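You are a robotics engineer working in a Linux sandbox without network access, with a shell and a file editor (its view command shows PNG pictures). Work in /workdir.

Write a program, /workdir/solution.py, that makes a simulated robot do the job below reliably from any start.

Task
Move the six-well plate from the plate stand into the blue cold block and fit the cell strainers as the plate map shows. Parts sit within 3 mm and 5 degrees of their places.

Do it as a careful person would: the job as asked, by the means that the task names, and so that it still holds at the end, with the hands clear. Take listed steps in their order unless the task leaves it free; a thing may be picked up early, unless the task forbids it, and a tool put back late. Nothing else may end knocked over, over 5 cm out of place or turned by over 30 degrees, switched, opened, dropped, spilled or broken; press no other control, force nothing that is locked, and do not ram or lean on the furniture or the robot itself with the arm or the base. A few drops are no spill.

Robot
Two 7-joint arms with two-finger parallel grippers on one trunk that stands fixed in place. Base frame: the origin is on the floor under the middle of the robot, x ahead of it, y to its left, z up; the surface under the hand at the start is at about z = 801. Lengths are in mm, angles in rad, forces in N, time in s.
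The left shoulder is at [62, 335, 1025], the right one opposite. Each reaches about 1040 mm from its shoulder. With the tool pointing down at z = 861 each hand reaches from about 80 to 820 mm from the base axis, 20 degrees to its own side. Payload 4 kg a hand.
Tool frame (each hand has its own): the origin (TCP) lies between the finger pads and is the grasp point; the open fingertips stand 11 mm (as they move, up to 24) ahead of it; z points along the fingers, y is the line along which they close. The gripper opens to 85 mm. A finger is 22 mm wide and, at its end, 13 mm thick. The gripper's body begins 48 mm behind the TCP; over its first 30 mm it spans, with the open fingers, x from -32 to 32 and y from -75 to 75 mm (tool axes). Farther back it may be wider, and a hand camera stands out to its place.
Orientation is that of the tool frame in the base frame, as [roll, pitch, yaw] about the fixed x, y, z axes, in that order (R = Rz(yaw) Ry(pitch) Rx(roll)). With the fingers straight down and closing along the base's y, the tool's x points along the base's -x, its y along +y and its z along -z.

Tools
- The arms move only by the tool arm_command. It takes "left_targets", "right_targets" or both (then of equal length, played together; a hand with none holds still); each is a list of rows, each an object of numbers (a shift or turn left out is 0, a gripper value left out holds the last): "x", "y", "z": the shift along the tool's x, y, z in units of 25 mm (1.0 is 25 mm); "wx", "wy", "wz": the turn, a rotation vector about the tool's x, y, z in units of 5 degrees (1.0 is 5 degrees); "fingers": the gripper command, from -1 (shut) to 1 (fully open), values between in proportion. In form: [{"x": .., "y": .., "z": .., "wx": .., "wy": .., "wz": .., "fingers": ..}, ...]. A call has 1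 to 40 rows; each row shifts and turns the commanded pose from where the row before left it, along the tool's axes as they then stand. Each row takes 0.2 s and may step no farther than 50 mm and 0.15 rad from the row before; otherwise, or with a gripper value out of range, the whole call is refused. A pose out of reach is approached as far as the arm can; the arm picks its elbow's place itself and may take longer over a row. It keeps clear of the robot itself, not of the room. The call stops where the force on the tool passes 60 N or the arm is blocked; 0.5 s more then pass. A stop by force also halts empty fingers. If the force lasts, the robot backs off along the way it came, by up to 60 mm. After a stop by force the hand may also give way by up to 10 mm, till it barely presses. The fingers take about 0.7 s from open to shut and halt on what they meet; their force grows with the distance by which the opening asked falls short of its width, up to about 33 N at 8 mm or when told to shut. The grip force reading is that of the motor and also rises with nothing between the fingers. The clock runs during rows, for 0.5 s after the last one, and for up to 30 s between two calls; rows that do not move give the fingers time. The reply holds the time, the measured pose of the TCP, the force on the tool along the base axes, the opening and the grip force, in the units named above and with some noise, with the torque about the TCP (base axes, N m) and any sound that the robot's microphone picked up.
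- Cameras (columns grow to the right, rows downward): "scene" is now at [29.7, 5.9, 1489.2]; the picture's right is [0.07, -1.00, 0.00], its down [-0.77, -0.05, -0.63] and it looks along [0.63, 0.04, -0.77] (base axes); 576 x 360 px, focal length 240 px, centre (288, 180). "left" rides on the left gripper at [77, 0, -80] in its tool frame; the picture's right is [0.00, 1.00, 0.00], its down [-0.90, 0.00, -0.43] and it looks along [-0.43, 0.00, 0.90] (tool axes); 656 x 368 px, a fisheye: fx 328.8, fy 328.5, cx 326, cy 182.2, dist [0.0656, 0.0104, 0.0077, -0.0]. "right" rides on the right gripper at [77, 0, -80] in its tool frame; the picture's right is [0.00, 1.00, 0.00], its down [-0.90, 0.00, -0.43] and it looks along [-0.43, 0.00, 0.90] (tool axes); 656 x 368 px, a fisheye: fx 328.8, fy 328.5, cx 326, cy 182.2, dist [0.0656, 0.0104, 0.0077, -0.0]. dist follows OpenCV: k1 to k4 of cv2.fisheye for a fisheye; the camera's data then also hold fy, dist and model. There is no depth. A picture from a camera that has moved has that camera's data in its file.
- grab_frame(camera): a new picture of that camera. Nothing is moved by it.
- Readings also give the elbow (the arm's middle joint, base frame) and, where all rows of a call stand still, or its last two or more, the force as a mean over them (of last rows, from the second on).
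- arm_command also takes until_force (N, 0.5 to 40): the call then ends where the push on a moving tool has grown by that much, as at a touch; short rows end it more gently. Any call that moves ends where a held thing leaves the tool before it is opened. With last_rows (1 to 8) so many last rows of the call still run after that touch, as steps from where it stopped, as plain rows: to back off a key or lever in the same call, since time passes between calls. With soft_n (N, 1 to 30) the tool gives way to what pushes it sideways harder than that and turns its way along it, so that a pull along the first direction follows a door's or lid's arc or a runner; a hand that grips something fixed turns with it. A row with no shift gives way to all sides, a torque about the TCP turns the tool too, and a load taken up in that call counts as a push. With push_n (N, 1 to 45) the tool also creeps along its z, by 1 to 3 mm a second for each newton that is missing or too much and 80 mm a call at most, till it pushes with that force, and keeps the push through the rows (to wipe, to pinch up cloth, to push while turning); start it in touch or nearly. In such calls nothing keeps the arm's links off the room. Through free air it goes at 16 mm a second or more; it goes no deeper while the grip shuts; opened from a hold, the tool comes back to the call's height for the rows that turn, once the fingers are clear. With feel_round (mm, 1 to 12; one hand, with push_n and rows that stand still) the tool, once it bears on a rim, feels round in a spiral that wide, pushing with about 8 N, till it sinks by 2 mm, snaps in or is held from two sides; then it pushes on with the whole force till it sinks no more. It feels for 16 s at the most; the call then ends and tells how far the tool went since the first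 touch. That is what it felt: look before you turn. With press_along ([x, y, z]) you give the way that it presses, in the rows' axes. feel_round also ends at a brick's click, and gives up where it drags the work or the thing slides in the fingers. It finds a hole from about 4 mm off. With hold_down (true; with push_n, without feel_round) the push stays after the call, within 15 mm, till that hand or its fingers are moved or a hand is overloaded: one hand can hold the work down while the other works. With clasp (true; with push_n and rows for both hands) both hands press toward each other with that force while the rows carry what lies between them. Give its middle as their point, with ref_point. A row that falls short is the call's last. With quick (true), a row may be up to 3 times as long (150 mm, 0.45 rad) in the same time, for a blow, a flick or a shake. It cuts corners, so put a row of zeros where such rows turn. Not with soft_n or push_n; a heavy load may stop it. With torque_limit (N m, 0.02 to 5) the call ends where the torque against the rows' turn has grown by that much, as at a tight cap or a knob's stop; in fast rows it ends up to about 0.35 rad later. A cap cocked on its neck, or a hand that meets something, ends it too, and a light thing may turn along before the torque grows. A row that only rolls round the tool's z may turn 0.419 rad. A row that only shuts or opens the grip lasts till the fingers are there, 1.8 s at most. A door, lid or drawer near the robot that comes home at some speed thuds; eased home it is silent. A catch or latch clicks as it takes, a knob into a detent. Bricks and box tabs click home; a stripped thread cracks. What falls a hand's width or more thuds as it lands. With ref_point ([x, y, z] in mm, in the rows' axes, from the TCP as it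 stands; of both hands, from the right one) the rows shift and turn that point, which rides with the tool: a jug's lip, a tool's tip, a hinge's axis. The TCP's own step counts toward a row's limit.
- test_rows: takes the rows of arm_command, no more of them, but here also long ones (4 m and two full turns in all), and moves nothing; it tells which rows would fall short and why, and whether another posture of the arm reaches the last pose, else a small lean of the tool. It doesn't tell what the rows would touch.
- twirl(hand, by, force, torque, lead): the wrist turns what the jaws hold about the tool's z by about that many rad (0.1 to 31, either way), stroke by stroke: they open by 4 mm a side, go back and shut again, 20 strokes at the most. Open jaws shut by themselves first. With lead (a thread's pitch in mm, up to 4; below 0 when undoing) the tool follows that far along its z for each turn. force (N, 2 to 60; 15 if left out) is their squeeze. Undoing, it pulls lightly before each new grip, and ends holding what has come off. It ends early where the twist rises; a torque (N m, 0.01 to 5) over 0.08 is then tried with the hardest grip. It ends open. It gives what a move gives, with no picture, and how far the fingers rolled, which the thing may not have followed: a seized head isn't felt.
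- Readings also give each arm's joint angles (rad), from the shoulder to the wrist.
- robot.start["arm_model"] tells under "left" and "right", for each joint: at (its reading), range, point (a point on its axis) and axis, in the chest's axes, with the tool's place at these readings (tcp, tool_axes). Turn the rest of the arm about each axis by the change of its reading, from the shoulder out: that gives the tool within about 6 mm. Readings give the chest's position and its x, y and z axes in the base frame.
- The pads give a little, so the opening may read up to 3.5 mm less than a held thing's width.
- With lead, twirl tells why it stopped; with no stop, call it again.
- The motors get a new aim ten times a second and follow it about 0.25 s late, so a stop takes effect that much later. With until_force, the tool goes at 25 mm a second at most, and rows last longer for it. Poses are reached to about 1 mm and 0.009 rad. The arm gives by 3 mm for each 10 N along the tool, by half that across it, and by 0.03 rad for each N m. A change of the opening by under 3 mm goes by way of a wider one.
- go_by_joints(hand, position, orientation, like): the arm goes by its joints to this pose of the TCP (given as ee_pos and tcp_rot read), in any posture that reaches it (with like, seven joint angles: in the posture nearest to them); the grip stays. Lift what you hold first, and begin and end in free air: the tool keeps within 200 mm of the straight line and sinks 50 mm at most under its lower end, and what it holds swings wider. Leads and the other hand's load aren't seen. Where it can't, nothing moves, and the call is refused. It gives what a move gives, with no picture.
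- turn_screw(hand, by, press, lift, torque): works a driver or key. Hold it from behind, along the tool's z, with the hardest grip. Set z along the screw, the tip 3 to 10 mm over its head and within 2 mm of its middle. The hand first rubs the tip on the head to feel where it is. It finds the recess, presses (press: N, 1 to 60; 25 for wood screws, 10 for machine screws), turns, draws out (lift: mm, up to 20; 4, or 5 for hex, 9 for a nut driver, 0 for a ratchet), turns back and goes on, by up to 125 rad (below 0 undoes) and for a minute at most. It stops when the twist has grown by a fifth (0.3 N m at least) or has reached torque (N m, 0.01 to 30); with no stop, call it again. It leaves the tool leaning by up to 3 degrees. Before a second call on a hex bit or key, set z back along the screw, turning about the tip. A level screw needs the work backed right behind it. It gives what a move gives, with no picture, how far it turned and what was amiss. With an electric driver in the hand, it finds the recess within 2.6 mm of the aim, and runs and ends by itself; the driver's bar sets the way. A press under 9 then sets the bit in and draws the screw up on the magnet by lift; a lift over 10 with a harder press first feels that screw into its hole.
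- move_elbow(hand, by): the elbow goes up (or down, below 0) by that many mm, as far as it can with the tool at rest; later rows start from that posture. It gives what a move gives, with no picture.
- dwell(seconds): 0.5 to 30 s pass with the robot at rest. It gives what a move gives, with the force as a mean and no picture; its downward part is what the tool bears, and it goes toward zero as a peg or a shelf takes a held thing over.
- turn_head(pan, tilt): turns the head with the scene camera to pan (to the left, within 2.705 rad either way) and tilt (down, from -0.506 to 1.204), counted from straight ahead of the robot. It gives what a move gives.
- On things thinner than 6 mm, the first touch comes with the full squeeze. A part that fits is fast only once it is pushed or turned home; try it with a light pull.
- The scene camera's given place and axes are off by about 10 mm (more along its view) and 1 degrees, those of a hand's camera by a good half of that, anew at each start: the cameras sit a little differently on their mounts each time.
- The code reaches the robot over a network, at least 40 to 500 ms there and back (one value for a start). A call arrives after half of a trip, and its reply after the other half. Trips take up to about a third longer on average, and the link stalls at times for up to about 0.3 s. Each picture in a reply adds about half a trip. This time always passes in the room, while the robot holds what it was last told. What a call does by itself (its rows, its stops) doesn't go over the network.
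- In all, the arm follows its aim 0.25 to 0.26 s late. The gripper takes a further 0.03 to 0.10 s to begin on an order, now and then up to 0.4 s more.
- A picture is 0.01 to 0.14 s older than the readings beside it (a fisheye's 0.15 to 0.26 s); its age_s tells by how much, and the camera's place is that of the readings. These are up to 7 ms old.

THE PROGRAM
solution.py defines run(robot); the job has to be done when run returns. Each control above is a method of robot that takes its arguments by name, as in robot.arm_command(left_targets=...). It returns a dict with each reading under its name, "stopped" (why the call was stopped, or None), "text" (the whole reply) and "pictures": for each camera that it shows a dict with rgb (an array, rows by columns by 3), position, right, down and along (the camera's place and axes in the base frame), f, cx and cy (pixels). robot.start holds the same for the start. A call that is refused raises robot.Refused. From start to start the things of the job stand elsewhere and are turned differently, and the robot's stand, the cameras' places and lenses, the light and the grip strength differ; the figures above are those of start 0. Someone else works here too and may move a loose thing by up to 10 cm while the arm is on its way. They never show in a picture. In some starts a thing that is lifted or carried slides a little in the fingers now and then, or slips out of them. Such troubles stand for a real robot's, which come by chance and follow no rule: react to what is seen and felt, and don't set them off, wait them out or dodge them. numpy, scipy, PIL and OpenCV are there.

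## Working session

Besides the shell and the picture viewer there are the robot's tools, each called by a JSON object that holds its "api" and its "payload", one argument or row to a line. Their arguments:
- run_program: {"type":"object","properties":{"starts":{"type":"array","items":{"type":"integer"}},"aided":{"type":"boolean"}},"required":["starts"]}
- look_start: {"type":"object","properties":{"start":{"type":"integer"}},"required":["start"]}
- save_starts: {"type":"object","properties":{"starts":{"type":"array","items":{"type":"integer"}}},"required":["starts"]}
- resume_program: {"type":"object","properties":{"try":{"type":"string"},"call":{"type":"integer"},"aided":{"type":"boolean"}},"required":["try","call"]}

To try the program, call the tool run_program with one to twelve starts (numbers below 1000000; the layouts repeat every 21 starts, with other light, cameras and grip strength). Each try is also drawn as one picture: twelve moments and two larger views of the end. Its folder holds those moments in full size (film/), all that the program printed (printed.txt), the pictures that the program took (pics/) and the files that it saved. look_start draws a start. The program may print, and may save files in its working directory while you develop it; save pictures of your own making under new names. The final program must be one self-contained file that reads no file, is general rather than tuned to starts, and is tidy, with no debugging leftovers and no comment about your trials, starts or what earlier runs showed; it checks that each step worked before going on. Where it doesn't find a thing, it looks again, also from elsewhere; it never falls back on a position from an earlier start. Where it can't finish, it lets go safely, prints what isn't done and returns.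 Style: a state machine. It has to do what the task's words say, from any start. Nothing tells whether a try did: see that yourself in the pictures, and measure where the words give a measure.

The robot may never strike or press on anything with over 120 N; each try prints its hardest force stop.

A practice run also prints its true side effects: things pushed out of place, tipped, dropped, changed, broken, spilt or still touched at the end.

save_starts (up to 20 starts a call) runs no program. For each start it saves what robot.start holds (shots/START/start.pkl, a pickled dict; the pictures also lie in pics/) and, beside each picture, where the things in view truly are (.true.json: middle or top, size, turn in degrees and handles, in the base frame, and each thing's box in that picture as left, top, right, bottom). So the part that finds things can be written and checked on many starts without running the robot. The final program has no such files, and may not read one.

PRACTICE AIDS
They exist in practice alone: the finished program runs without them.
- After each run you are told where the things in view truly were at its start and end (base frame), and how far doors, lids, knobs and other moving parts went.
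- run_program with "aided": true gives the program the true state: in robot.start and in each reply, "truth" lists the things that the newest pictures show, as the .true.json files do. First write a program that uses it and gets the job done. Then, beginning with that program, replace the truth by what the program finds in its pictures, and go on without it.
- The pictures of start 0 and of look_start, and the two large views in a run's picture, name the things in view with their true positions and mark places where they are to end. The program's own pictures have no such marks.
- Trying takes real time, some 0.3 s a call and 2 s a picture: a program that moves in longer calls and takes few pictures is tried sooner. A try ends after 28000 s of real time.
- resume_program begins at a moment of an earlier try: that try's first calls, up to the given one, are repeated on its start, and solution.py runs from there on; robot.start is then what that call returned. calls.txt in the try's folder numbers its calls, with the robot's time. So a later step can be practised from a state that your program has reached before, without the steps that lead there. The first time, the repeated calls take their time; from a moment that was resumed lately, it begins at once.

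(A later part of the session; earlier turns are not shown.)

```bash
cd /workdir && ls && wc -l src/*.py && cat src/a_geometry.py src/b_view.py
```

```text
dev
ov.py
pics
runs
shots
solution.py
src
src_v1
start0
  100 src/a_geometry.py
  238 src/b_view.py
   89 src/c_things.py
  117 src/d_strainers.py
  189 src/e_arm.py
  525 src/f_job.py
 1258 total
"""Moves the six-well plate from its stand into the cold block and fits the cell strainers as the plate map shows.

The left hand carries the plate and the right hand the strainers. Each thing is found by fitting its outline to
pictures, and is looked at again just before it is taken or set down. Lengths are in mm and angles in rad; a pose is
a 4 x 4 matrix in the base frame.
"""
import copy
import itertools
import math
from collections import Counter, namedtuple

import cv2
import numpy as np
from scipy.optimize import least_squares
from scipy.spatial.transform import Rotation

# ---------------------------------------------------------------------------------------------------- dimensions

BENCH_Z = 800.0
UP = np.array([0.0, 0.0, 1.0])
HUES = {'blue': 219.0, 'yellow': 48.0, 'purple': 280.0}

# The origin of each part is the middle of its top; x runs along its short side, away from the robot.
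BLOCK_HALF = (52.0, 74.0)
BLOCK_HEIGHT = 15.0
PLATE_HALF = (42.2, 63.4)
PLATE_HEIGHT = 20.3
STAND_HEIGHT = 248.0
WELL_PITCH = 39.1
STRAINER_RADIUS = 15.5
STRAINER_HEIGHT = 29.0
STRAINER_PROUD = 11.7

# ------------------------------------------------------------------------------------------------------ geometry


def frame(position=(0, 0, 0), rotation=np.eye(3)):
    pose = np.eye(4)
    pose[:3, :3], pose[:3, 3] = rotation, position
    return pose


def shift(x=0.0, y=0.0, z=0.0):
    return frame((x, y, z))


def turn(x=0.0, y=0.0, z=0.0):
    return frame(rotation=Rotation.from_rotvec([x, y, z]).as_matrix())


def level(position, yaw):
    return frame(position) @ turn(z=yaw)


def inverse(pose):
    return np.linalg.inv(pose)


def carry(pose, points):
    return np.asarray(points, float) @ pose[:3, :3].T + pose[:3, 3]


def spot(pose):
    return pose[:3, 3]


def yaw_of(pose):
    return math.atan2(pose[1, 0], pose[0, 0])


def tilt_of(pose):
    return math.acos(np.clip(pose[2, 2], -1, 1))


def wrap(angle, period=2 * math.pi):
    return (angle + period / 2) % period - period / 2


def apart(a, b):
    """The level distance between two poses."""
    return float(np.linalg.norm(a[:2, 3] - b[:2, 3]))


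def grid(*axes):
    return np.array(list(itertools.product(*axes)), float)


def span(half, step):
    count = round(half / step)
    return step * np.arange(-count, count + 1)


def square(half, step=1.0):
    """Level offsets of up to half either way."""
    return grid(span(half, step), span(half, step), [0])


def circle(count):
    return np.arange(count) * 2 * math.pi / count


# ------------------------------------------------------------------------------------------------------ pictures


def sample(image, pixels):
    pixels = np.asarray(pixels, np.float32)
    rows = pixels.reshape(len(pixels), -1, 2)
    values = cv2.remap(image, rows, None, cv2.INTER_CUBIC, borderMode=cv2.BORDER_REPLICATE)
    return values.reshape(pixels.shape[:-1])


def blur(image, sigma):
    return cv2.GaussianBlur(image, (0, 0), sigma)


class View:
    """A picture, balanced so that the bench is about 1 in each colour, with its camera's pose and lens."""

    def __init__(self, picture, pose):
        self.pose = pose
        self.focal = np.array([picture['f'], picture.get('fy', picture['f'])], float)
        self.centre = np.array([picture['cx'], picture['cy']], float)
        self.fisheye = picture['dist'] if picture.get('model') == 'fisheye' else None
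        rgb = np.asarray(picture['rgb'], np.float32)
        high, low = rgb.max(2), rgb.min(2)
        neutral = (high - low < 0.3 * high) & (high >= np.percentile(high, 40)) & (high < 250)
        rgb = rgb / (np.median(rgb[neutral], axis=0) if neutral.sum() > 500 else np.float32(220))
        self.grey = rgb.mean(2)
        self.hue, saturation, self.value = cv2.split(cv2.cvtColor(rgb, cv2.COLOR_RGB2HSV))
        self.chroma = saturation * self.value
        self.clear = np.zeros(self.grey.shape, np.uint8)
        self.clear[3:-3, 3:-3] = 1

    def _bend(self, angle):
        return 1 + sum(k * angle ** (2 * n + 2) for n, k in enumerate(self.fisheye))

    def project(self, points):
        local = (np.asarray(points, float) - spot(self.pose)) @ self.pose[:3, :3]
        if self.fisheye is None:
            scale = 1 / np.maximum(local[..., 2], 1.0)
        else:
            radius = np.maximum(np.hypot(local[..., 0], local[..., 1]), 1e-9)
            angle = np.arctan2(radius, local[..., 2])
            scale = angle * self._bend(angle) / radius
        return np.clip(local[..., :2] * scale[..., None] * self.focal + self.centre, -5000, 5000)

    def on_plane(self, pixels, z):
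        """Where the rays through these pixels meet the level z."""
        flat = (np.asarray(pixels, float) - self.centre) / self.focal
        if self.fisheye is not None:
            angle = radius = np.maximum(np.linalg.norm(flat, axis=-1, keepdims=True), 1e-9)
            for _ in range(12):
                angle = radius / self._bend(angle)
            flat = flat * np.tan(angle) / radius
        rays = flat @ self.pose[:3, :2].T + self.pose[:3, 2]
        return spot(self.pose) + rays * (z - self.pose[2, 3]) / np.minimum(rays[..., 2:], -1e-3)

    def shows(self, pixels):
        column, row = np.moveaxis(np.rint(pixels).astype(int), -1, 0)
        height, width = self.clear.shape
        return self.clear[np.clip(row, 0, height - 1), np.clip(column, 0, width - 1)] > 0

    def without(self, *bodies):
        """The view less the parts that these convex bodies, each given by its corners, cover."""
        view = copy.copy(self)
        view.clear = self.clear.copy()
        for corners in bodies:
            cv2.fillConvexPoly(view.clear, cv2.convexHull(np.rint(self.project(corners)).astype(np.int32)), 0)
        return view

    def tint(self, colour):
        """How strongly each pixel has this colour."""
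        near = np.clip(2 - np.abs(wrap(self.hue - HUES[colour], 360)) / 18, 0, 1)
        return (self.chroma * near / (0.35 + 0.65 * self.value)).astype(np.float32)

    def plan(self, image, middle, half, step):
        """The image as seen from above on the level of middle (x by rows, y by columns), and those points."""
        offsets = span(half, step)
        points = np.stack(np.broadcast_arrays(offsets[:, None], offsets[None, :], 0.0), -1) + middle
        pixels = self.project(points)
        return sample(image, pixels) * self.shows(pixels), points


def steps(image, sigma=0.8):
    """A response to edges at which the image rises along the given normals."""
    down, right = np.gradient(blur(image, sigma))
    return lambda pixels, normals: sample(right, pixels) * normals[..., 0] + sample(down, pixels) * normals[..., 1]


def thin_lines(view):
    return blur(view.grey, 0.7) - blur(view.grey, 2.5)


def ridges(image):
    """A response to the bright lines of an image of thin lines."""
    return lambda pixels, normals: sample(image, pixels)

# ---------------------------------------------------------------------------------------------- fitting outlines


# An outline has a row for each of its points: the point, its tangent and the way in which the image rises there.
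Fit = namedtuple('Fit', 'pose support')
FIXED = 1e-4


def line(start, end, rise, count):
    along = np.subtract(end, start) / math.dist(start, end)
    return np.array([[point, along, rise] for point in np.linspace(start, end, count)])


def arc(radius, z, angles, outward=1, middle=(0, 0)):
    out = np.column_stack([np.cos(angles), np.sin(angles), np.zeros(len(angles))])
    return np.stack([radius * out + (*middle, z), np.cross(UP, out), outward * out], 1)


def rectangle(half_x, half_y, z, part=0.85, count=14):
    sides = []
    for s in (1, -1):
        sides.append(line((s * half_x, -part * half_y, z), (s * half_x, part * half_y, z), (-s, 0, 0), count))
        sides.append(line((-part * half_x, s * half_y, z), (part * half_x, s * half_y, z), (0, -s, 0), count))
    return np.vstack(sides)


def trace(view, outline, pose):
    """The outline's pixels and its normals in the picture."""
    points = outline[:, 0]
    pixels, ahead, aside = (view.project(carry(pose, points + 0.3 * way)) for way in (0, outline[:, 1], outline[:, 2]))
    normals = (ahead - pixels)[:, ::-1] * (1, -1)
    normals /= np.linalg.norm(normals, axis=1, keepdims=True) + 1e-9
    return pixels, normals * np.where(((aside - pixels) * normals).sum(1) < 0, -1, 1)[:, None]


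def outline_for(view, shape, pose):
    return shape(carry(inverse(pose), spot(view.pose)))


def search(view, response, shape, poses, offsets, strong):
    """Shifts each pose by the offset at which its outline shows best; gives the best pose first."""
    found = []
    for pose in poses:
        outline = outline_for(view, shape, pose)
        _, normals = trace(view, outline, pose)
        pixels = view.project(carry(pose, outline[:, :1]) + offsets)
        scores = (np.tanh(response(pixels, normals[:, None]) / strong) * view.shows(pixels)).mean(0)
        found.append(Fit(frame(offsets[scores.argmax()]) @ pose, scores.max()))
    return [each.pose for each in sorted(found, key=lambda each: -each.support)]


def best_of(fits):
    return max(fits, key=lambda each: each.support)


def marks(view, response, outline, pose, reach, floor):
    """For the outline's points in view: the points, their normals and the strongest edge within reach of each."""
    pixels, normals = trace(view, outline, pose)
    offsets = span(reach, 0.25)
    profiles = response(pixels[:, None] + normals[:, None] * offsets[:, None], normals[:, None])
    peak = profiles.argmax(1)
    shown = view.shows(pixels)
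    found = shown & (peak > 0) & (peak < len(offsets) - 1) & (profiles.max(1) > floor)
    return outline[found, 0], normals[found], (pixels + normals * offsets[peak, None])[found], shown.sum()


def fit(looks, shape, guess, spread, reaches, floor):
    """Fits a shape to pairs of view and response. Spread says how far the guess may be off along and about its axes.

    The support is the share of the points in view that end on an edge.
    """
    def moved(change):
        change = change * spread
        return guess @ frame(change[:3]) @ turn(*change[3:])

    def misses(change, found):
        pose = moved(change)
        return np.concatenate([((view.project(carry(pose, points)) - edges) * normals).sum(1)
                               for (view, _), (points, normals, edges, _) in zip(looks, found)])

    def costs(change, found):
        scaled = misses(change, found) / 0.5
        return np.concatenate([np.sign(scaled) * np.sqrt(np.log1p(scaled ** 2)), change])

    change = np.zeros(6)
    for reach in reaches:
        pose = moved(change)
        found = [marks(view, response, outline_for(view, shape, pose), pose, reach, floor) for view, response in looks]
        change = least_squares(costs, change, args=(found,), max_nfev=25).x
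    in_view = max(sum(shown for *_, shown in found), 0.3 * len(looks) * len(outline_for(looks[0][0], shape, guess)))
    return Fit(moved(change), float((np.abs(misses(change, found)) < 1.0).sum() / in_view))

# ---------------------------------------------------------------------------------------------- the hand cameras


def finger_edges():
    """Edges of the fully open fingers in the tool frame."""
    y = 42.6
    edges = np.vstack([
        line((11, y + 2, 7.34), (11, y + 6, 7.34), (0, 0, 1), 4),
        line((7, y, 10.76), (-6, y, 10.76), (0, 0, 1), 8),
        line((-11, y, 3), (-11, y, -17), (-1, 0, 0), 10),
        line((11, y + 6.49, 6), (11, y + 6.49, 2.5), (0, 1, 0), 3),
        line((11, y + 1.41, 4), (11, y + 1.41, -24), (0, 1, 0), 8),
        line((11, y + 6.49, -6), (11, y + 6.49, -24), (0, -1, 0), 6),
        line((11, y + 2.5, -26.74), (11, y + 6, -26.74), (0, 0, 1), 3)])
    return np.vstack([edges, edges * (1, -1, 1)])


NOMINAL_MOUNT = shift(77, 0, -80) @ turn(y=-math.radians(25.5)) @ turn(z=math.pi / 2)


def find_mount(pictures):
    """The camera's pose in the tool frame, from pictures of the fully open fingers."""
    views = [View(picture, np.eye(4)) for picture in pictures]
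    edges = finger_edges() @ NOMINAL_MOUNT[:3, :3]
    edges[:, 0] += spot(inverse(NOMINAL_MOUNT))
    mean = np.mean([np.sqrt(view.grey) for view in views], axis=0)
    guess = search(views[0], steps(mean, 1.5), lambda eye: edges,
                   [shift(z=z) @ turn(z=roll) for z in span(26, 2) for roll in span(0.016, 0.016)],
                   square(12, 0.6), 0.02)[0]
    found = fit([(view, steps(view.grey)) for view in views], lambda eye: edges, guess,
                (5, 5, 5, 0.02, 0.02, 0.02), (4, 3, 2, 2), 0.008)
    return Fit(NOMINAL_MOUNT @ inverse(found.pose), found.support)


def fingertip(width):
    """How far the fingertips stand ahead of the TCP at this opening."""
    return math.sqrt(57.15 ** 2 - (width / 2 - 5) ** 2) - 32.1


def hand_view(picture, tool, mount, width):
    view = View(picture, tool @ mount)
    tip = fingertip(width)
    for side in (1, -1):
        pad = grid((-11.5, 11.5), side * (width / 2 + np.array([0, 8])), (tip, tip - 40))
        links = grid((-14, 14), side * (width / 2 + np.array([4, 40])), (tip - 34, tip - 55))
        back = grid((-8, 8), side * (width / 2 + np.array([4, 15])), (tip - 4, tip - 40))
        view = view.without(*(carry(tool, body) for body in (pad, links, back)))
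    return view
```

```bash
cd /workdir && cat src/c_things.py src/d_strainers.py
```

```text
# ------------------------------------------------------------------------------------------- the block and plate


WELLS = [(row, column) for row in (1, -1) for column in (1, 0, -1)]


def well_offset(well):
    """Rows count from near (-1) to far (1), columns from right (-1) to left (1)."""
    return np.array([well[0] * WELL_PITCH / 2, well[1] * WELL_PITCH, 0.0])


def well_name(well):
    return ('A' if well[0] > 0 else 'B') + str(2 - well[1])


def block_edges(eye):
    """The block's silhouette between its corner guides: the lower edge of a side that faces the eye, else the upper."""
    edges = rectangle(*BLOCK_HALF, -2.0, 0.95, 40)
    along = np.abs((edges[:, 0] * edges[:, 1]).sum(1)) - edges[:, 1] @ (*BLOCK_HALF, 0)
    edges = edges[(along > -7) | (along < -36)]
    edges[((eye - edges[:, 0]) * edges[:, 2]).sum(1) < 0, 0, 2] = -9.0
    return edges


PLATE_TOP = np.vstack([arc(18.0, 0, circle(24), middle=well_offset(well)[:2]) for well in WELLS]
                      + [rectangle(40.1, 61.2, -0.3)])
PLATE_LINES = np.vstack([PLATE_TOP, rectangle(42.1, 63.5, -8.3), rectangle(42.2, 63.3, -19.7)]
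                        + [arc(17.35, -17, circle(12), middle=well_offset(well)[:2]) for well in WELLS])


def match_plan(view, image, middle, half, step, paint, yaws):
    """The level pose round middle at which a pattern, painted as a function of x and y, fits the image best."""
    plan, points = view.plan(image, middle, half + 96, step)
    offsets = span(96, step)
    cells = np.stack(np.broadcast_arrays(offsets[:, None], offsets[None, :], 0.0), -1)
    best = Fit(level(middle, yaws[0]), -math.inf)
    for yaw in yaws:
        local = carry(turn(z=-yaw), cells)
        pattern = paint(local[..., 0], local[..., 1]).astype(np.float32)
        scores = cv2.matchTemplate(plan, pattern / pattern[pattern > 0].sum(), cv2.TM_CCORR)
        _, score, _, (column, row) = cv2.minMaxLoc(scores)
        if score > best.support:
            best = Fit(level(points[row + len(offsets) // 2, column + len(offsets) // 2], yaw), score)
    return best


def paint_block(x, y):
    outside = np.maximum(np.abs(x) - BLOCK_HALF[0], np.abs(y) - BLOCK_HALF[1])
    return np.select([outside < -12, outside < 0, outside < 8], [0.25, 1.0, -2.0], 0.0)


def paint_plate(x, y):
    rims = np.min([np.abs(np.hypot(x - a, y - b) - 18) for a, b, _ in map(well_offset, WELLS)], axis=0)
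    gap = np.minimum(rims, np.abs(np.maximum(np.abs(x) - 40.1, np.abs(y) - 61.2)))
    return np.exp(-gap ** 2 / 3)


def block_in(view, middle, half):
    """The block's rough pose within half of middle, or None."""
    blue, middle = np.clip(view.tint('blue') / 0.3, 0, 1), np.array([*middle[:2], BENCH_Z + BLOCK_HEIGHT])
    sighting = match_plan(view, blue, middle, half, 2.5, paint_block, span(math.pi / 2, 0.1))
    dbg('sight block', sighting)
    return sighting.pose if sighting.support > 0.25 else None


def fit_block(view, guess):
    return fit([(view, steps(view.tint('blue')))], block_edges, guess,
               (8, 8, 0.3, FIXED, FIXED, 0.1), (12, 6, 3, 2), 0.03)


def fit_plate(views, guess, spread, reaches=(4, 3, 2, 1.5)):
    return fit([(view, ridges(thin_lines(view))) for view in views], lambda eye: PLATE_LINES, guess, spread,
               reaches, 0.02)


def plate_in(view, middle, half, yaw):
    """The plate near middle, level or tipped, turned to within a right angle of yaw."""
    lines = np.clip(thin_lines(view) / 0.06, -1, 1)
    sighting = match_plan(view, lines, middle, half, 1.25, paint_plate, yaw + span(math.pi / 2, 0.075)).pose
    plate = fit_plate([view], sighting, (3, 3, 5, 0.01, 0.01, 0.05))
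    if plate.support < 0.65:
        tipped = [sighting @ shift(z=z) @ turn(x, y, about)
                  for x, y, about, z in grid(span(0.24, 0.08), span(0.24, 0.08), span(0.04, 0.04), span(10, 10))]
        guesses = search(view, ridges(thin_lines(view)), lambda eye: PLATE_TOP, tipped, square(5), 0.06)[:4]
        plate = best_of([plate] + [fit_plate([view], guess, (3, 3, 6, 0.06, 0.06, 0.05)) for guess in guesses])
    dbg('sight plate', sighting, plate)
    return plate


# ----------------------------------------------------------------------------------------- the strainers and map


Strainer = namedtuple('Strainer', 'colour pose')
PlateMap = namedtuple('PlateMap', 'pose colours')

# The circles at which a strainer's coloured frame ends: radius, level, and to which side the frame lies in both.
STRAINER_CIRCLES = [(15.6, -0.35, -1, -1), (12.9, 0.1, 1, -1), (15.5, -13.5, -1, 1), (14.0, -13.3, 1, 1),
                    (15.6, -25.8, -1, 1), (12.0, -27.5, 1, 1)]
STRAINER_BODY = np.vstack([arc(STRAINER_RADIUS + 1, z, circle(12))[:, 0] for z in (1, -STRAINER_HEIGHT)])


def meets_frame(eye, points):
    """Whether the rays from the eye through these points end on a strainer's coloured frame."""
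    ways = (points - eye) / np.linalg.norm(points - eye, axis=1, keepdims=True)
    along = points[:, None] + ways[:, None] * span(42, 0.6)[:, None]
    radius, z = np.hypot(along[..., 0], along[..., 1]), along[..., 2]
    rings = [(13, 15.5, -3, 0), (14, 15.5, -13.4, 0), (12, 15.5, -25.8, -24.5), (12, 13.5, -29, -25)]
    coloured = np.any([(radius > r0) & (radius < r1) & (z > z0) & (z < z1) for r0, r1, z0, z1 in rings], axis=0)
    floor = (radius < 12) & (z > -29) & (z < -27.5)
    return coloured[np.arange(len(points)), (coloured | floor).argmax(1)]


def strainer_edges(eye):
    """The edges between a strainer's colour and anything else, as seen from the eye."""
    edges = np.vstack([arc(radius, z, circle(36), out) + [[0, 0, 0], [0, 0, 0], [0, 0, up]]
                       for radius, z, out, up in STRAINER_CIRCLES])
    points, rises = edges[:, 0], edges[:, 2]
    edges = edges[meets_frame(eye, points + 0.4 * rises) & ~meets_frame(eye, points - 0.6 * rises)]
    distance = math.hypot(eye[0], eye[1])
    if distance > 2 * STRAINER_RADIUS:
        flanks = math.atan2(eye[1], eye[0]) + math.acos(STRAINER_RADIUS / distance) * np.array([1, -1])
        edges = np.vstack([edges] + [line(point - 2 * UP, point - 12 * UP, inward, 4)
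                                     for point, _, inward in arc(STRAINER_RADIUS, 0, flanks, -1)])
    return edges


def fit_strainer(views, colour, guesses, offsets, spread):
    """Searches the newest view round the guesses, then fits the best of them to all views."""
    looks = [(view, steps(view.tint(colour))) for view in views]
    likely = search(views[-1], looks[-1][1], strainer_edges, guesses, offsets, 0.1)[:4]
    return best_of(fit(looks, strainer_edges, guess, spread, (4, 3, 2), 0.03) for guess in likely)


def middle_of(pose):
    return carry(pose, (0, 0, -STRAINER_HEIGHT / 2))


def body_of(pose):
    return carry(pose, STRAINER_BODY)


def strainer_near(view, colour, middles, reach):
    """The strainer whose middle is within reach of one of these: standing, unless another attitude fits far better."""
    def best(attitudes, tipping):
        guesses = [frame(middle) @ attitude @ shift(z=STRAINER_HEIGHT / 2)
                   for middle in middles for attitude in attitudes]
        return fit_strainer([view], colour, guesses, square(reach), (3, 3, 2, tipping, tipping, FIXED))

    standing = best([turn()], FIXED)
    others = [best([turn(y=math.pi)], FIXED)]
    if max(standing.support, others[0].support) < 0.75:
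        others.append(best([turn(z=yaw) @ turn(y=tilt) for yaw in circle(16) for tilt in (0.3, math.pi / 2)], 0.1))
    dbg('near', colour, standing, others)
    return best_of(others) if best_of(others).support > standing.support + 0.12 else standing


def strainer_in_well(view, place):
    """The strainer that stands about at this place, or None. An empty well shows the blue block through its floor."""
    if np.median(sample(view.tint('blue'), view.project(carry(place, square(4, 2) - 27.5 * UP)))) > 0.25:
        return None
    rim = view.project(carry(place, arc(14.2, 0, circle(24))[:, 0]))
    tints = {colour: np.median(sample(view.tint(colour), rim)) for colour in HUES}
    colour = max(tints, key=tints.get)
    found = fit_strainer([view], colour, [place], square(3), (2, 2, 1.5, 0.06, 0.06, FIXED))
    dbg('well', colour, tints[colour], found.support, e6(found.pose, place))
    return Strainer(colour, found.pose) if tints[colour] > 0.3 and found.support > 0.45 else None


Blob = namedtuple('Blob', 'colour middle diameter solidity')


def blobs(view, z):
    """The patches of the strainers' colours, measured as if they lay on the level z."""
    for colour in HUES:
        mask = (blur(view.tint(colour), 0.7) > 0.28) * view.clear
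        _, labels, stats, _ = cv2.connectedComponentsWithStats(mask)
        for label in np.flatnonzero(stats[1:, cv2.CC_STAT_AREA] > 25) + 1:
            hull = cv2.convexHull(cv2.findNonZero((labels == label).astype(np.uint8)))
            moments = cv2.moments(view.on_plane(hull, z)[..., :2].astype(np.float32))
            if moments['m00'] > 1:
                middle = np.array([moments['m10'] / moments['m00'], moments['m01'] / moments['m00'], z])
                filled = cv2.contourArea(hull) + cv2.arcLength(hull, True) / 2
                yield Blob(colour, middle, 2 * math.sqrt(moments['m00'] / math.pi),
                           stats[label, cv2.CC_STAT_AREA] / filled)


def map_in(view, yaw):
    """The map's pose and its colour for each well, the map being read from the side on which yaw starts."""
    discs = [blob for blob in blobs(view, BENCH_Z + 16) if 15 < blob.diameter < 36 and blob.solidity > 0.85]
    ideal = np.array([(*well, 1) for well in WELLS], float)
    for first in discs:
        six = sorted(discs, key=lambda disc: math.dist(disc.middle, first.middle))[:6]
        if len(six) < 6:
            break
        middles = np.array([disc.middle for disc in six])
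        long_way = np.linalg.svd(middles - middles.mean(0))[2][0]
        pose = level(middles.mean(0), yaw + wrap(math.atan2(-long_way[0], long_way[1]) - yaw, math.pi))
        local = carry(inverse(pose), middles)
        rows = np.argsort(-local[:, 0]).reshape(2, 3)
        order = np.concatenate([row[np.argsort(-local[row, 1])] for row in rows])
        lattice = np.linalg.lstsq(ideal, local[order], rcond=None)[0]
        if np.abs(ideal @ lattice - local[order]).max() < 3.5 and 20 < lattice[1, 1] < 42 and 8 < lattice[0, 0] < 22:
            return PlateMap(pose, {well: six[index].colour for well, index in zip(WELLS, order)})
    return None
```

```bash
cd /workdir && cat src/e_arm.py && cat dev/build.sh dev/hooks.py dev/dig.py dev/lib.py
```

```text
# ------------------------------------------------------------------------------------------------------ the arms


class Setback(Exception):
    """A step did not work out; the job goes on from a fresh look."""


WRIST_LENGTH = 309.5
WRIST_REACH = (260.0, 720.0)
TRAVEL_Z = BENCH_Z + 95
OPEN = 85.0

Obstacle = namedtuple('Obstacle', 'pose half_x half_y radius')


def tool_pose(position, yaw, lean):
    """Fingers down, with the camera on the side of yaw and the fingers leaning toward that side."""
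    return level(position, yaw) @ turn(y=-lean) @ turn(x=math.pi)


def heading(tool):
    return math.atan2(tool[0, 1], -tool[1, 1])


def between(start, end, step):
    """Evenly spaced tool poses up to end. The heading never turns through the side of the robot."""
    swing = heading(end) - heading(start)
    rest = Rotation.from_matrix((inverse(turn(z=swing) @ start) @ end)[:3, :3]).as_rotvec()
    way = spot(end) - spot(start)
    count = max(1, math.ceil(np.linalg.norm(way) / step), math.ceil((abs(swing) + np.linalg.norm(rest)) / 0.13))
    return [frame(spot(start) + part * way, (turn(z=part * swing) @ start @ turn(*part * rest))[:3, :3])
            for part in np.arange(1, count + 1) / count]


def row_between(start, end):
    change = inverse(start) @ end
    numbers = np.concatenate([spot(change) / 25, Rotation.from_matrix(change[:3, :3]).as_rotvec() / math.radians(5)])
    return dict(zip(('x', 'y', 'z', 'wx', 'wy', 'wz'), map(float, numbers)))


def clearance(tool, width, obstacles, floor=BENCH_Z):
    """How far the hand at this pose and opening stays from the obstacles, each of which ends at its pose's level."""
    sides = width / 2 + np.array([0, 6.5, 13])
    points = carry(tool, np.vstack([
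        grid(span(11, 5.5), [*sides, *-sides], fingertip(width) - np.arange(0, 45, 5)),
        grid(span(32, 16), span(75, 15), (-48, -78)),
        grid(span(48, 16), span(48, 16), (-110, -150)),
        grid((60, 80, 100), span(24, 12), (-62, -100))]))
    gaps = [points[:, 2].min() - floor]
    for pose, half_x, half_y, radius in obstacles:
        local = carry(inverse(pose), points)
        beside = np.linalg.norm(np.maximum(np.abs(local[:, :2]) - (half_x, half_y), 0), axis=1) - radius
        gaps.append(np.maximum(beside, local[:, 2]).min())
    return min(gaps)


class Arm:
    """One arm with its gripper and camera. It keeps the commanded pose, from which each row steps on."""

    def __init__(self, robot, side):
        self.robot, self.side, self.reading = robot, side, robot.start
        self.shoulder = np.array([62.0, 335.0 if side == 'left' else -335.0, 1025.0])
        self.aim = self.pose
        self.mount = NOMINAL_MOUNT
        self.hold = None

    @property
    def pose(self):
        rotation = Rotation.from_euler('xyz', self.reading[self.side + '_tcp_rot']).as_matrix()
        return frame(self.reading[self.side + '_ee_pos'], rotation)

    @property
    def width(self):
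        return self.reading[self.side + '_width']

    def bearing(self, point):
        return math.atan2(point[1] - self.shoulder[1], point[0] - self.shoulder[0])

    def wrist_offset(self, tool):
        return carry(tool, (0, 0, -WRIST_LENGTH)) - self.shoulder

    def reaches(self, tool):
        return WRIST_REACH[0] <= np.linalg.norm(self.wrist_offset(tool)) <= WRIST_REACH[1]

    def brought_in(self, tool):
        """The pose, shifted on its level just so far that the arm reaches it."""
        offset = self.wrist_offset(tool)
        length = np.clip(np.linalg.norm(offset), *WRIST_REACH)
        scale = math.sqrt(max(length ** 2 - offset[2] ** 2, 0)) / max(math.hypot(*offset[:2]), 1)
        return shift(*offset[:2] * (scale - 1)) @ tool

    def command(self, rows, **options):
        self.reading = self.robot.arm_command(**{self.side + '_targets': rows}, **options)

    def play(self, poses, step, width=None, **options):
        """Runs through the poses on straight lines; tells why it stopped early, or None."""
        path = [self.aim]
        for pose in poses:
            path += between(path[-1], pose, step)
        rows = [row_between(*pair) for pair in zip(path, path[1:])]
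        if width is not None:
            rows[0]['fingers'] = 2 * width / OPEN - 1
        for first in range(0, len(rows), 40):
            self.command(rows[first:first + 40], **options)
            if self.reading['stopped']:
                break
        error = inverse(path[-1]) @ self.pose
        arrived = np.linalg.norm(spot(error)) < 3.5 and Rotation.from_matrix(error[:3, :3]).magnitude() < 0.025
        self.aim = path[-1] if arrived and not self.reading['stopped'] else self.pose
        return self.reading['stopped']

    def go(self, *poses, width=None, step=None):
        step = step or (45 if self.hold is None else 28)
        stopped = self.play(poses, step, width)
        if not stopped and 3.5 < math.dist(spot(self.pose), spot(poses[-1])) < 30:
            stopped = self.play(poses[-1:], step)
        if stopped:
            raise Setback(f'the {self.side} arm was stopped: {stopped}')
        if math.dist(spot(self.pose), spot(poses[-1])) > 12:
            raise Setback(f'the {self.side} arm fell short')

    def travel(self, pose, width=None, floor=TRAVEL_Z):
        """Goes up, across at no less than floor, and down."""
        ways = [shift(z=floor - end[2, 3]) @ end for end in (self.aim, pose) if end[2, 3] < floor - 1]
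        self.go(*ways, pose, width=width)

    def rise(self, by, step=None):
        self.go(self.brought_in(shift(z=by) @ self.aim), step=step)

    def rest(self):
        self.reading = self.robot.dwell(seconds=0.5)

    def lower(self, pose, force, beyond=0.0):
        """Feels its way down to a pose right below, going on after a mere brush; tells whether it got there."""
        for _ in range(3):
            error = spot(pose) - spot(self.pose)
            over = shift(*error[:2]) @ self.aim
            self.play([over, shift(z=error[2] - beyond) @ over], 5, until_force=force)
            left = self.pose[2, 3] - pose[2, 3]
            dbg('lower', self.side, error, spot(self.pose) - spot(pose))
            if left < 3 or left > -error[2] - 1:
                break
        return left < 3

    def grip(self, width):
        self.command([{'fingers': 2 * width / OPEN - 1}])

    def release(self, width):
        self.hold = None
        self.grip(width)

    def let_go(self):
        """Sets what it holds down on whatever is below, and draws back."""
        self.play([shift(z=BENCH_Z - self.aim[2, 3]) @ self.aim], 5, until_force=3)
        self.release(min(self.width + 14, OPEN))
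        self.play([shift(z=60) @ self.aim], 20)

    def swing_to(self, pose):
        """Goes by its joints, into the posture with the elbow up and the upper arm not twisted."""
        like = [self.bearing(carry(pose, (0, 0, -WRIST_LENGTH))), 0.3, 0, 1.5, 0, 1.2, 0]
        orientation = Rotation.from_matrix(pose[:3, :3]).as_euler('xyz').tolist()
        self.reading = self.robot.go_by_joints(hand=self.side, position=spot(pose).tolist(), orientation=orientation,
                                               like=like)
        self.aim = self.pose

    def untwist(self):
        """Takes out the twist that builds up in the upper arm over many moves."""
        if abs(self.reading[self.side + '_joint angles'][2]) > 0.8:
            self.rise(max(0.0, BENCH_Z + 220 - self.aim[2, 3]))
            dbg('untwist', np.array(self.reading[self.side + '_joint angles']))
            self.swing_to(self.aim)
            dbg('untwisted', np.array(self.reading[self.side + '_joint angles']))

    def picture(self):
        self.rest()
        return self.robot.grab_frame(camera=self.side)['pictures'][self.side]

    def look(self):
        picture = self.picture()
        return hand_view(picture, self.pose, self.mount, self.width)

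    def look_at(self, point, distance, yaw=None, lean=0.3):
        """Looks at a point from this distance. Without a yaw the hand keeps its attitude, as for a held thing."""
        attitude = frame(rotation=self.aim[:3, :3]) if yaw is None else tool_pose((0, 0, 0), yaw, lean)
        focus = carry(attitude @ self.mount @ turn(x=0.14), (0, 0, distance))
        self.travel(self.brought_in(frame(point - focus) @ attitude), width=OPEN if self.hold is None else None)
        return self.look()

#!/bin/bash
cd /workdir
if [ "$1" = final ]; then cat src/[a-z]_*.py | python dev/strip.py > solution.py; else cat src/[a-z]_*.py dev/hooks.py > solution.py; fi
python -m py_compile solution.py && rm -rf __pycache__ && wc -l solution.py


# ---- development hooks
import builtins, time
_LOG = open('log.txt', 'a', buffering=1)
np.set_printoptions(suppress=True, precision=2, linewidth=250)
def _f(x):
    if isinstance(x, Fit): return f'Fit({_f(x.pose)} s={x.support:.2f})'
    if isinstance(x, Blob): return f'{x.colour} {x.middle[:2].round()} d={x.diameter:.0f} sol={x.solidity:.2f}'
    if isinstance(x, np.ndarray) and x.shape == (4, 4): return f'{spot(x).round(1)} yaw {math.degrees(yaw_of(x)):.1f} tilt {math.degrees(tilt_of(x)):.1f}'
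    if isinstance(x, (float, np.floating)): return f'{x:.2f}'
    if isinstance(x, (list, tuple)): return '(' + ', '.join(map(_f, x)) + ')'
    return str(x)
def dbg(*a): _LOG.write('    ' + ' '.join(map(_f, a)) + '\n')
def print(*a): _LOG.write(f'[{_N[0]}] ' + ' '.join(map(str, a)) + '\n')
def e6(p, t):
    d = inverse(t) @ p; return np.r_[spot(d), np.degrees(Rotation.from_matrix(d[:3, :3]).as_rotvec())].round(1)
def m6(m): return e6(m, NOMINAL_MOUNT)
_N = [0]
class _Spy:
    def __init__(s, r): s._r = r; s.start = r.start; s.Refused = r.Refused; s.seen = None; s.last = r.start
    def __getattr__(s, name):
        def call(**k):
            out = getattr(s._r, name)(**k); _N[0] += 1
            if 't' in out: s.last = out
            odd = [x for x in out if 'reach' in x or 'sound' in x or 'heard' in x]
            if odd or (out.get('stopped') and 'until_force' not in k): dbg('!!', _N[0], name, out.get('stopped'), [(x, out[x]) for x in odd])
            if name == 'grab_frame':
                import pickle
                pickle.dump(dict(out, state={a: b for a, b in s.last.items() if a != 'pictures'}), open(f'p{_N[0]:03d}.pkl', 'wb'))
                dbg('pic', _N[0], k['camera'], 't', s.last['t'])
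            return out
        return call
_run = run
def run(robot):
    t = time.process_time()
    try: _run(_Spy(robot))
    finally: dbg('cpu', time.process_time() - t)
import sys,re,glob,numpy as np
def vec(s): return np.array([float(x) for x in re.findall(r'-?\d+\.?\d*',s)])
AB={'get ready':'','find block':'B','read map':'M','study map':'M','find plate':'Fp','take plate':'Tp','carry plate':'Cp','seat plate':'Sp','check plate':'Kp','inspect wells':'I','find strainers':'F','take strainer':'T','fit strainer':'S','seat strainer':'S','finish':'.'}
for d in sorted(sum((glob.glob(f'/workdir/runs/{a}') for a in sys.argv[1:]),[])):
    L=open(d+'/log.txt').read().split('\n'); seq=[]; odd=[]; n=0; mins={}; wells=[]
    def low(k,v): mins[k]=min(mins.get(k,9),v)
    for l in L:
        m=re.match(r'\[(\d+)\] (.*)',l)
        if m:
            n=m[1]
            if m[2] in AB: seq.append(AB[m[2]])
            elif not m[2].startswith(('A1 blue, A2 yellow, A3 purple, B1 purple, B2 yellow, B3 blue','The plate sits')): seq.append(f'<{n}:{m[2][:110]}>')
            if m[2]=='inspect wells': wells=[]
            continue
        l=l.strip()
        if l.startswith('pic'): n=l.split()[1]
        if l.startswith('!!'): odd.append(l[:170])
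        if l.startswith('untwisted'): seq.append('u')
        m=re.match(r'(strainer in hand|plate in hand|plate|seated plate) (\d\.\d\d) \[(.*?)\]',l)
        if m:
            v=vec(m[3]); low(m[1],float(m[2]))
            if float(m[2])<0.6 or np.abs(v[:3]).max()>3 or np.abs(v[3:]).max()>2.5: odd.append(f'{n} '+l)
        m=re.match(r'lower \w+ \[(.*?)\] \[(.*?)\]',l)
        if m and np.abs(vec(m[2])).max()>2.5: odd.append(f'{n} '+l)
        m=re.match(r'(mount|strainer Fit.*s=)\s?(\d\.\d\d)',l)
        if m: low(m[1][:8],float(m[2]))
        m=re.match(r'well \w+ (\S+) (\d\.\d\d) \[(.*?)\]',l)
        if m and float(m[1])>.3: wells.append(vec(m[3])); low('well',float(m[2])); low('rim',float(m[1]))
        elif m: mins['empty']=max(mins.get('empty',0),float(m[1]))
    w=np.array(wells) if wells else np.zeros((1,6))
    print(d.split('/')[-1],' '.join(seq).replace('I T S','*').replace('I u T S','*u').replace('B M Fp Tp Cp Sp Kp','P'),'|',' '.join(f'{k.replace("strainer","s").replace("plate","p").replace(" ","")}={v}' for k,v in mins.items()),'| wells',len(wells),np.hypot(w[:,0],w[:,1]).max().round(1),np.hypot(w[:,3],w[:,4]).max().round(1))
    for o in odd[:12]: print('     ',re.sub(' +',' ',o))
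import glob, pickle, json, time, os
exec(''.join(open(f).read() for f in sorted(glob.glob('/workdir/src/[a-z]_*.py'))))
np.set_printoptions(suppress=True,precision=2,linewidth=190)
def raw(d,n):
    r=pickle.load(open(f'/workdir/runs/{d}/{n}.pkl','rb')); cam=list(r['pictures'])[0]
    return r['pictures'][cam],cam,r['state'],r['truth']
def tool_of(st,cam): return frame(st[cam+'_ee_pos'],Rotation.from_euler('xyz',st[cam+'_tcp_rot']).as_matrix())
MF='/workdir/dev/mounts.pkl'
MOUNTS=pickle.load(open(MF,'rb')) if os.path.exists(MF) else {}
def load(d,n):
    pic,cam,st,truth=raw(d,n)
    if cam=='scene':
        v=View(pic,frame(pic['position'],np.column_stack([pic['right'],pic['down'],pic['along']])))
    else:
        t=tool_of(st,cam); v=hand_view(pic,t,MOUNTS[int(d.split('start')[1]),cam],st[cam+'_width']); v.tool=t
    v.rgb=pic['rgb']; v.truth=truth; v.state=st; return v
def things(v,name): return [t for t in v.truth if t['name'].startswith(name)]
def m6(m):
    d=inverse(NOMINAL_MOUNT)@m; return np.r_[spot(d),np.degrees(Rotation.from_matrix(d[:3,:3]).as_rotvec())]
def draw(v,items,scale=3,centre=None,size=None):
    im=cv2.resize(np.ascontiguousarray(v.rgb[:,:,::-1]),None,fx=scale,fy=scale,interpolation=cv2.INTER_CUBIC)
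    for shape,pose in items:
        u,_=trace(v,outline_for(v,shape,pose),pose)
        for p,s in zip(u,v.shows(u)): cv2.circle(im,tuple(int(x) for x in (p+.5)*scale),1,(0,0,255) if s else (0,255,0),-1)
    if centre is not None:
        c=(v.project(centre)+.5)*scale; im=cv2.getRectSubPix(im,size,(float(c[0]),float(c[1])))
    return im
def tile(ims,cols,name='/workdir/pics/z.png'):
    ims=list(ims)
    while len(ims)%cols: ims.append(np.zeros_like(ims[0]))
    cv2.imwrite(name,np.vstack([np.hstack(ims[i:i+cols]) for i in range(0,len(ims),cols)]))
def load2(d,n,cache={}):
    """loads picture n of an unaided dev run"""
    def pk(n): return pickle.load(open(f'/workdir/runs/{d}/p{n:03d}.pkl','rb'))
    r=pk(n); cam=list(r['pictures'])[0]; st=r['state']
    if (d,cam) not in cache:
        import re
        m=re.findall(r'mount \S+ \[(.*?)\]',open(f'/workdir/runs/{d}/log.txt').read())[0 if cam=='right' else 1]
        e=np.array(m.split(),float); cache[d,cam]=NOMINAL_MOUNT@frame(e[:3])@turn(*np.radians(e[3:]))
    t=tool_of(st,cam); v=hand_view(r['pictures'][cam],t,cache[d,cam],st[cam+'_width']); v.tool=t; v.rgb=r['pictures'][cam]['rgb']; v.state=st
    return v
```

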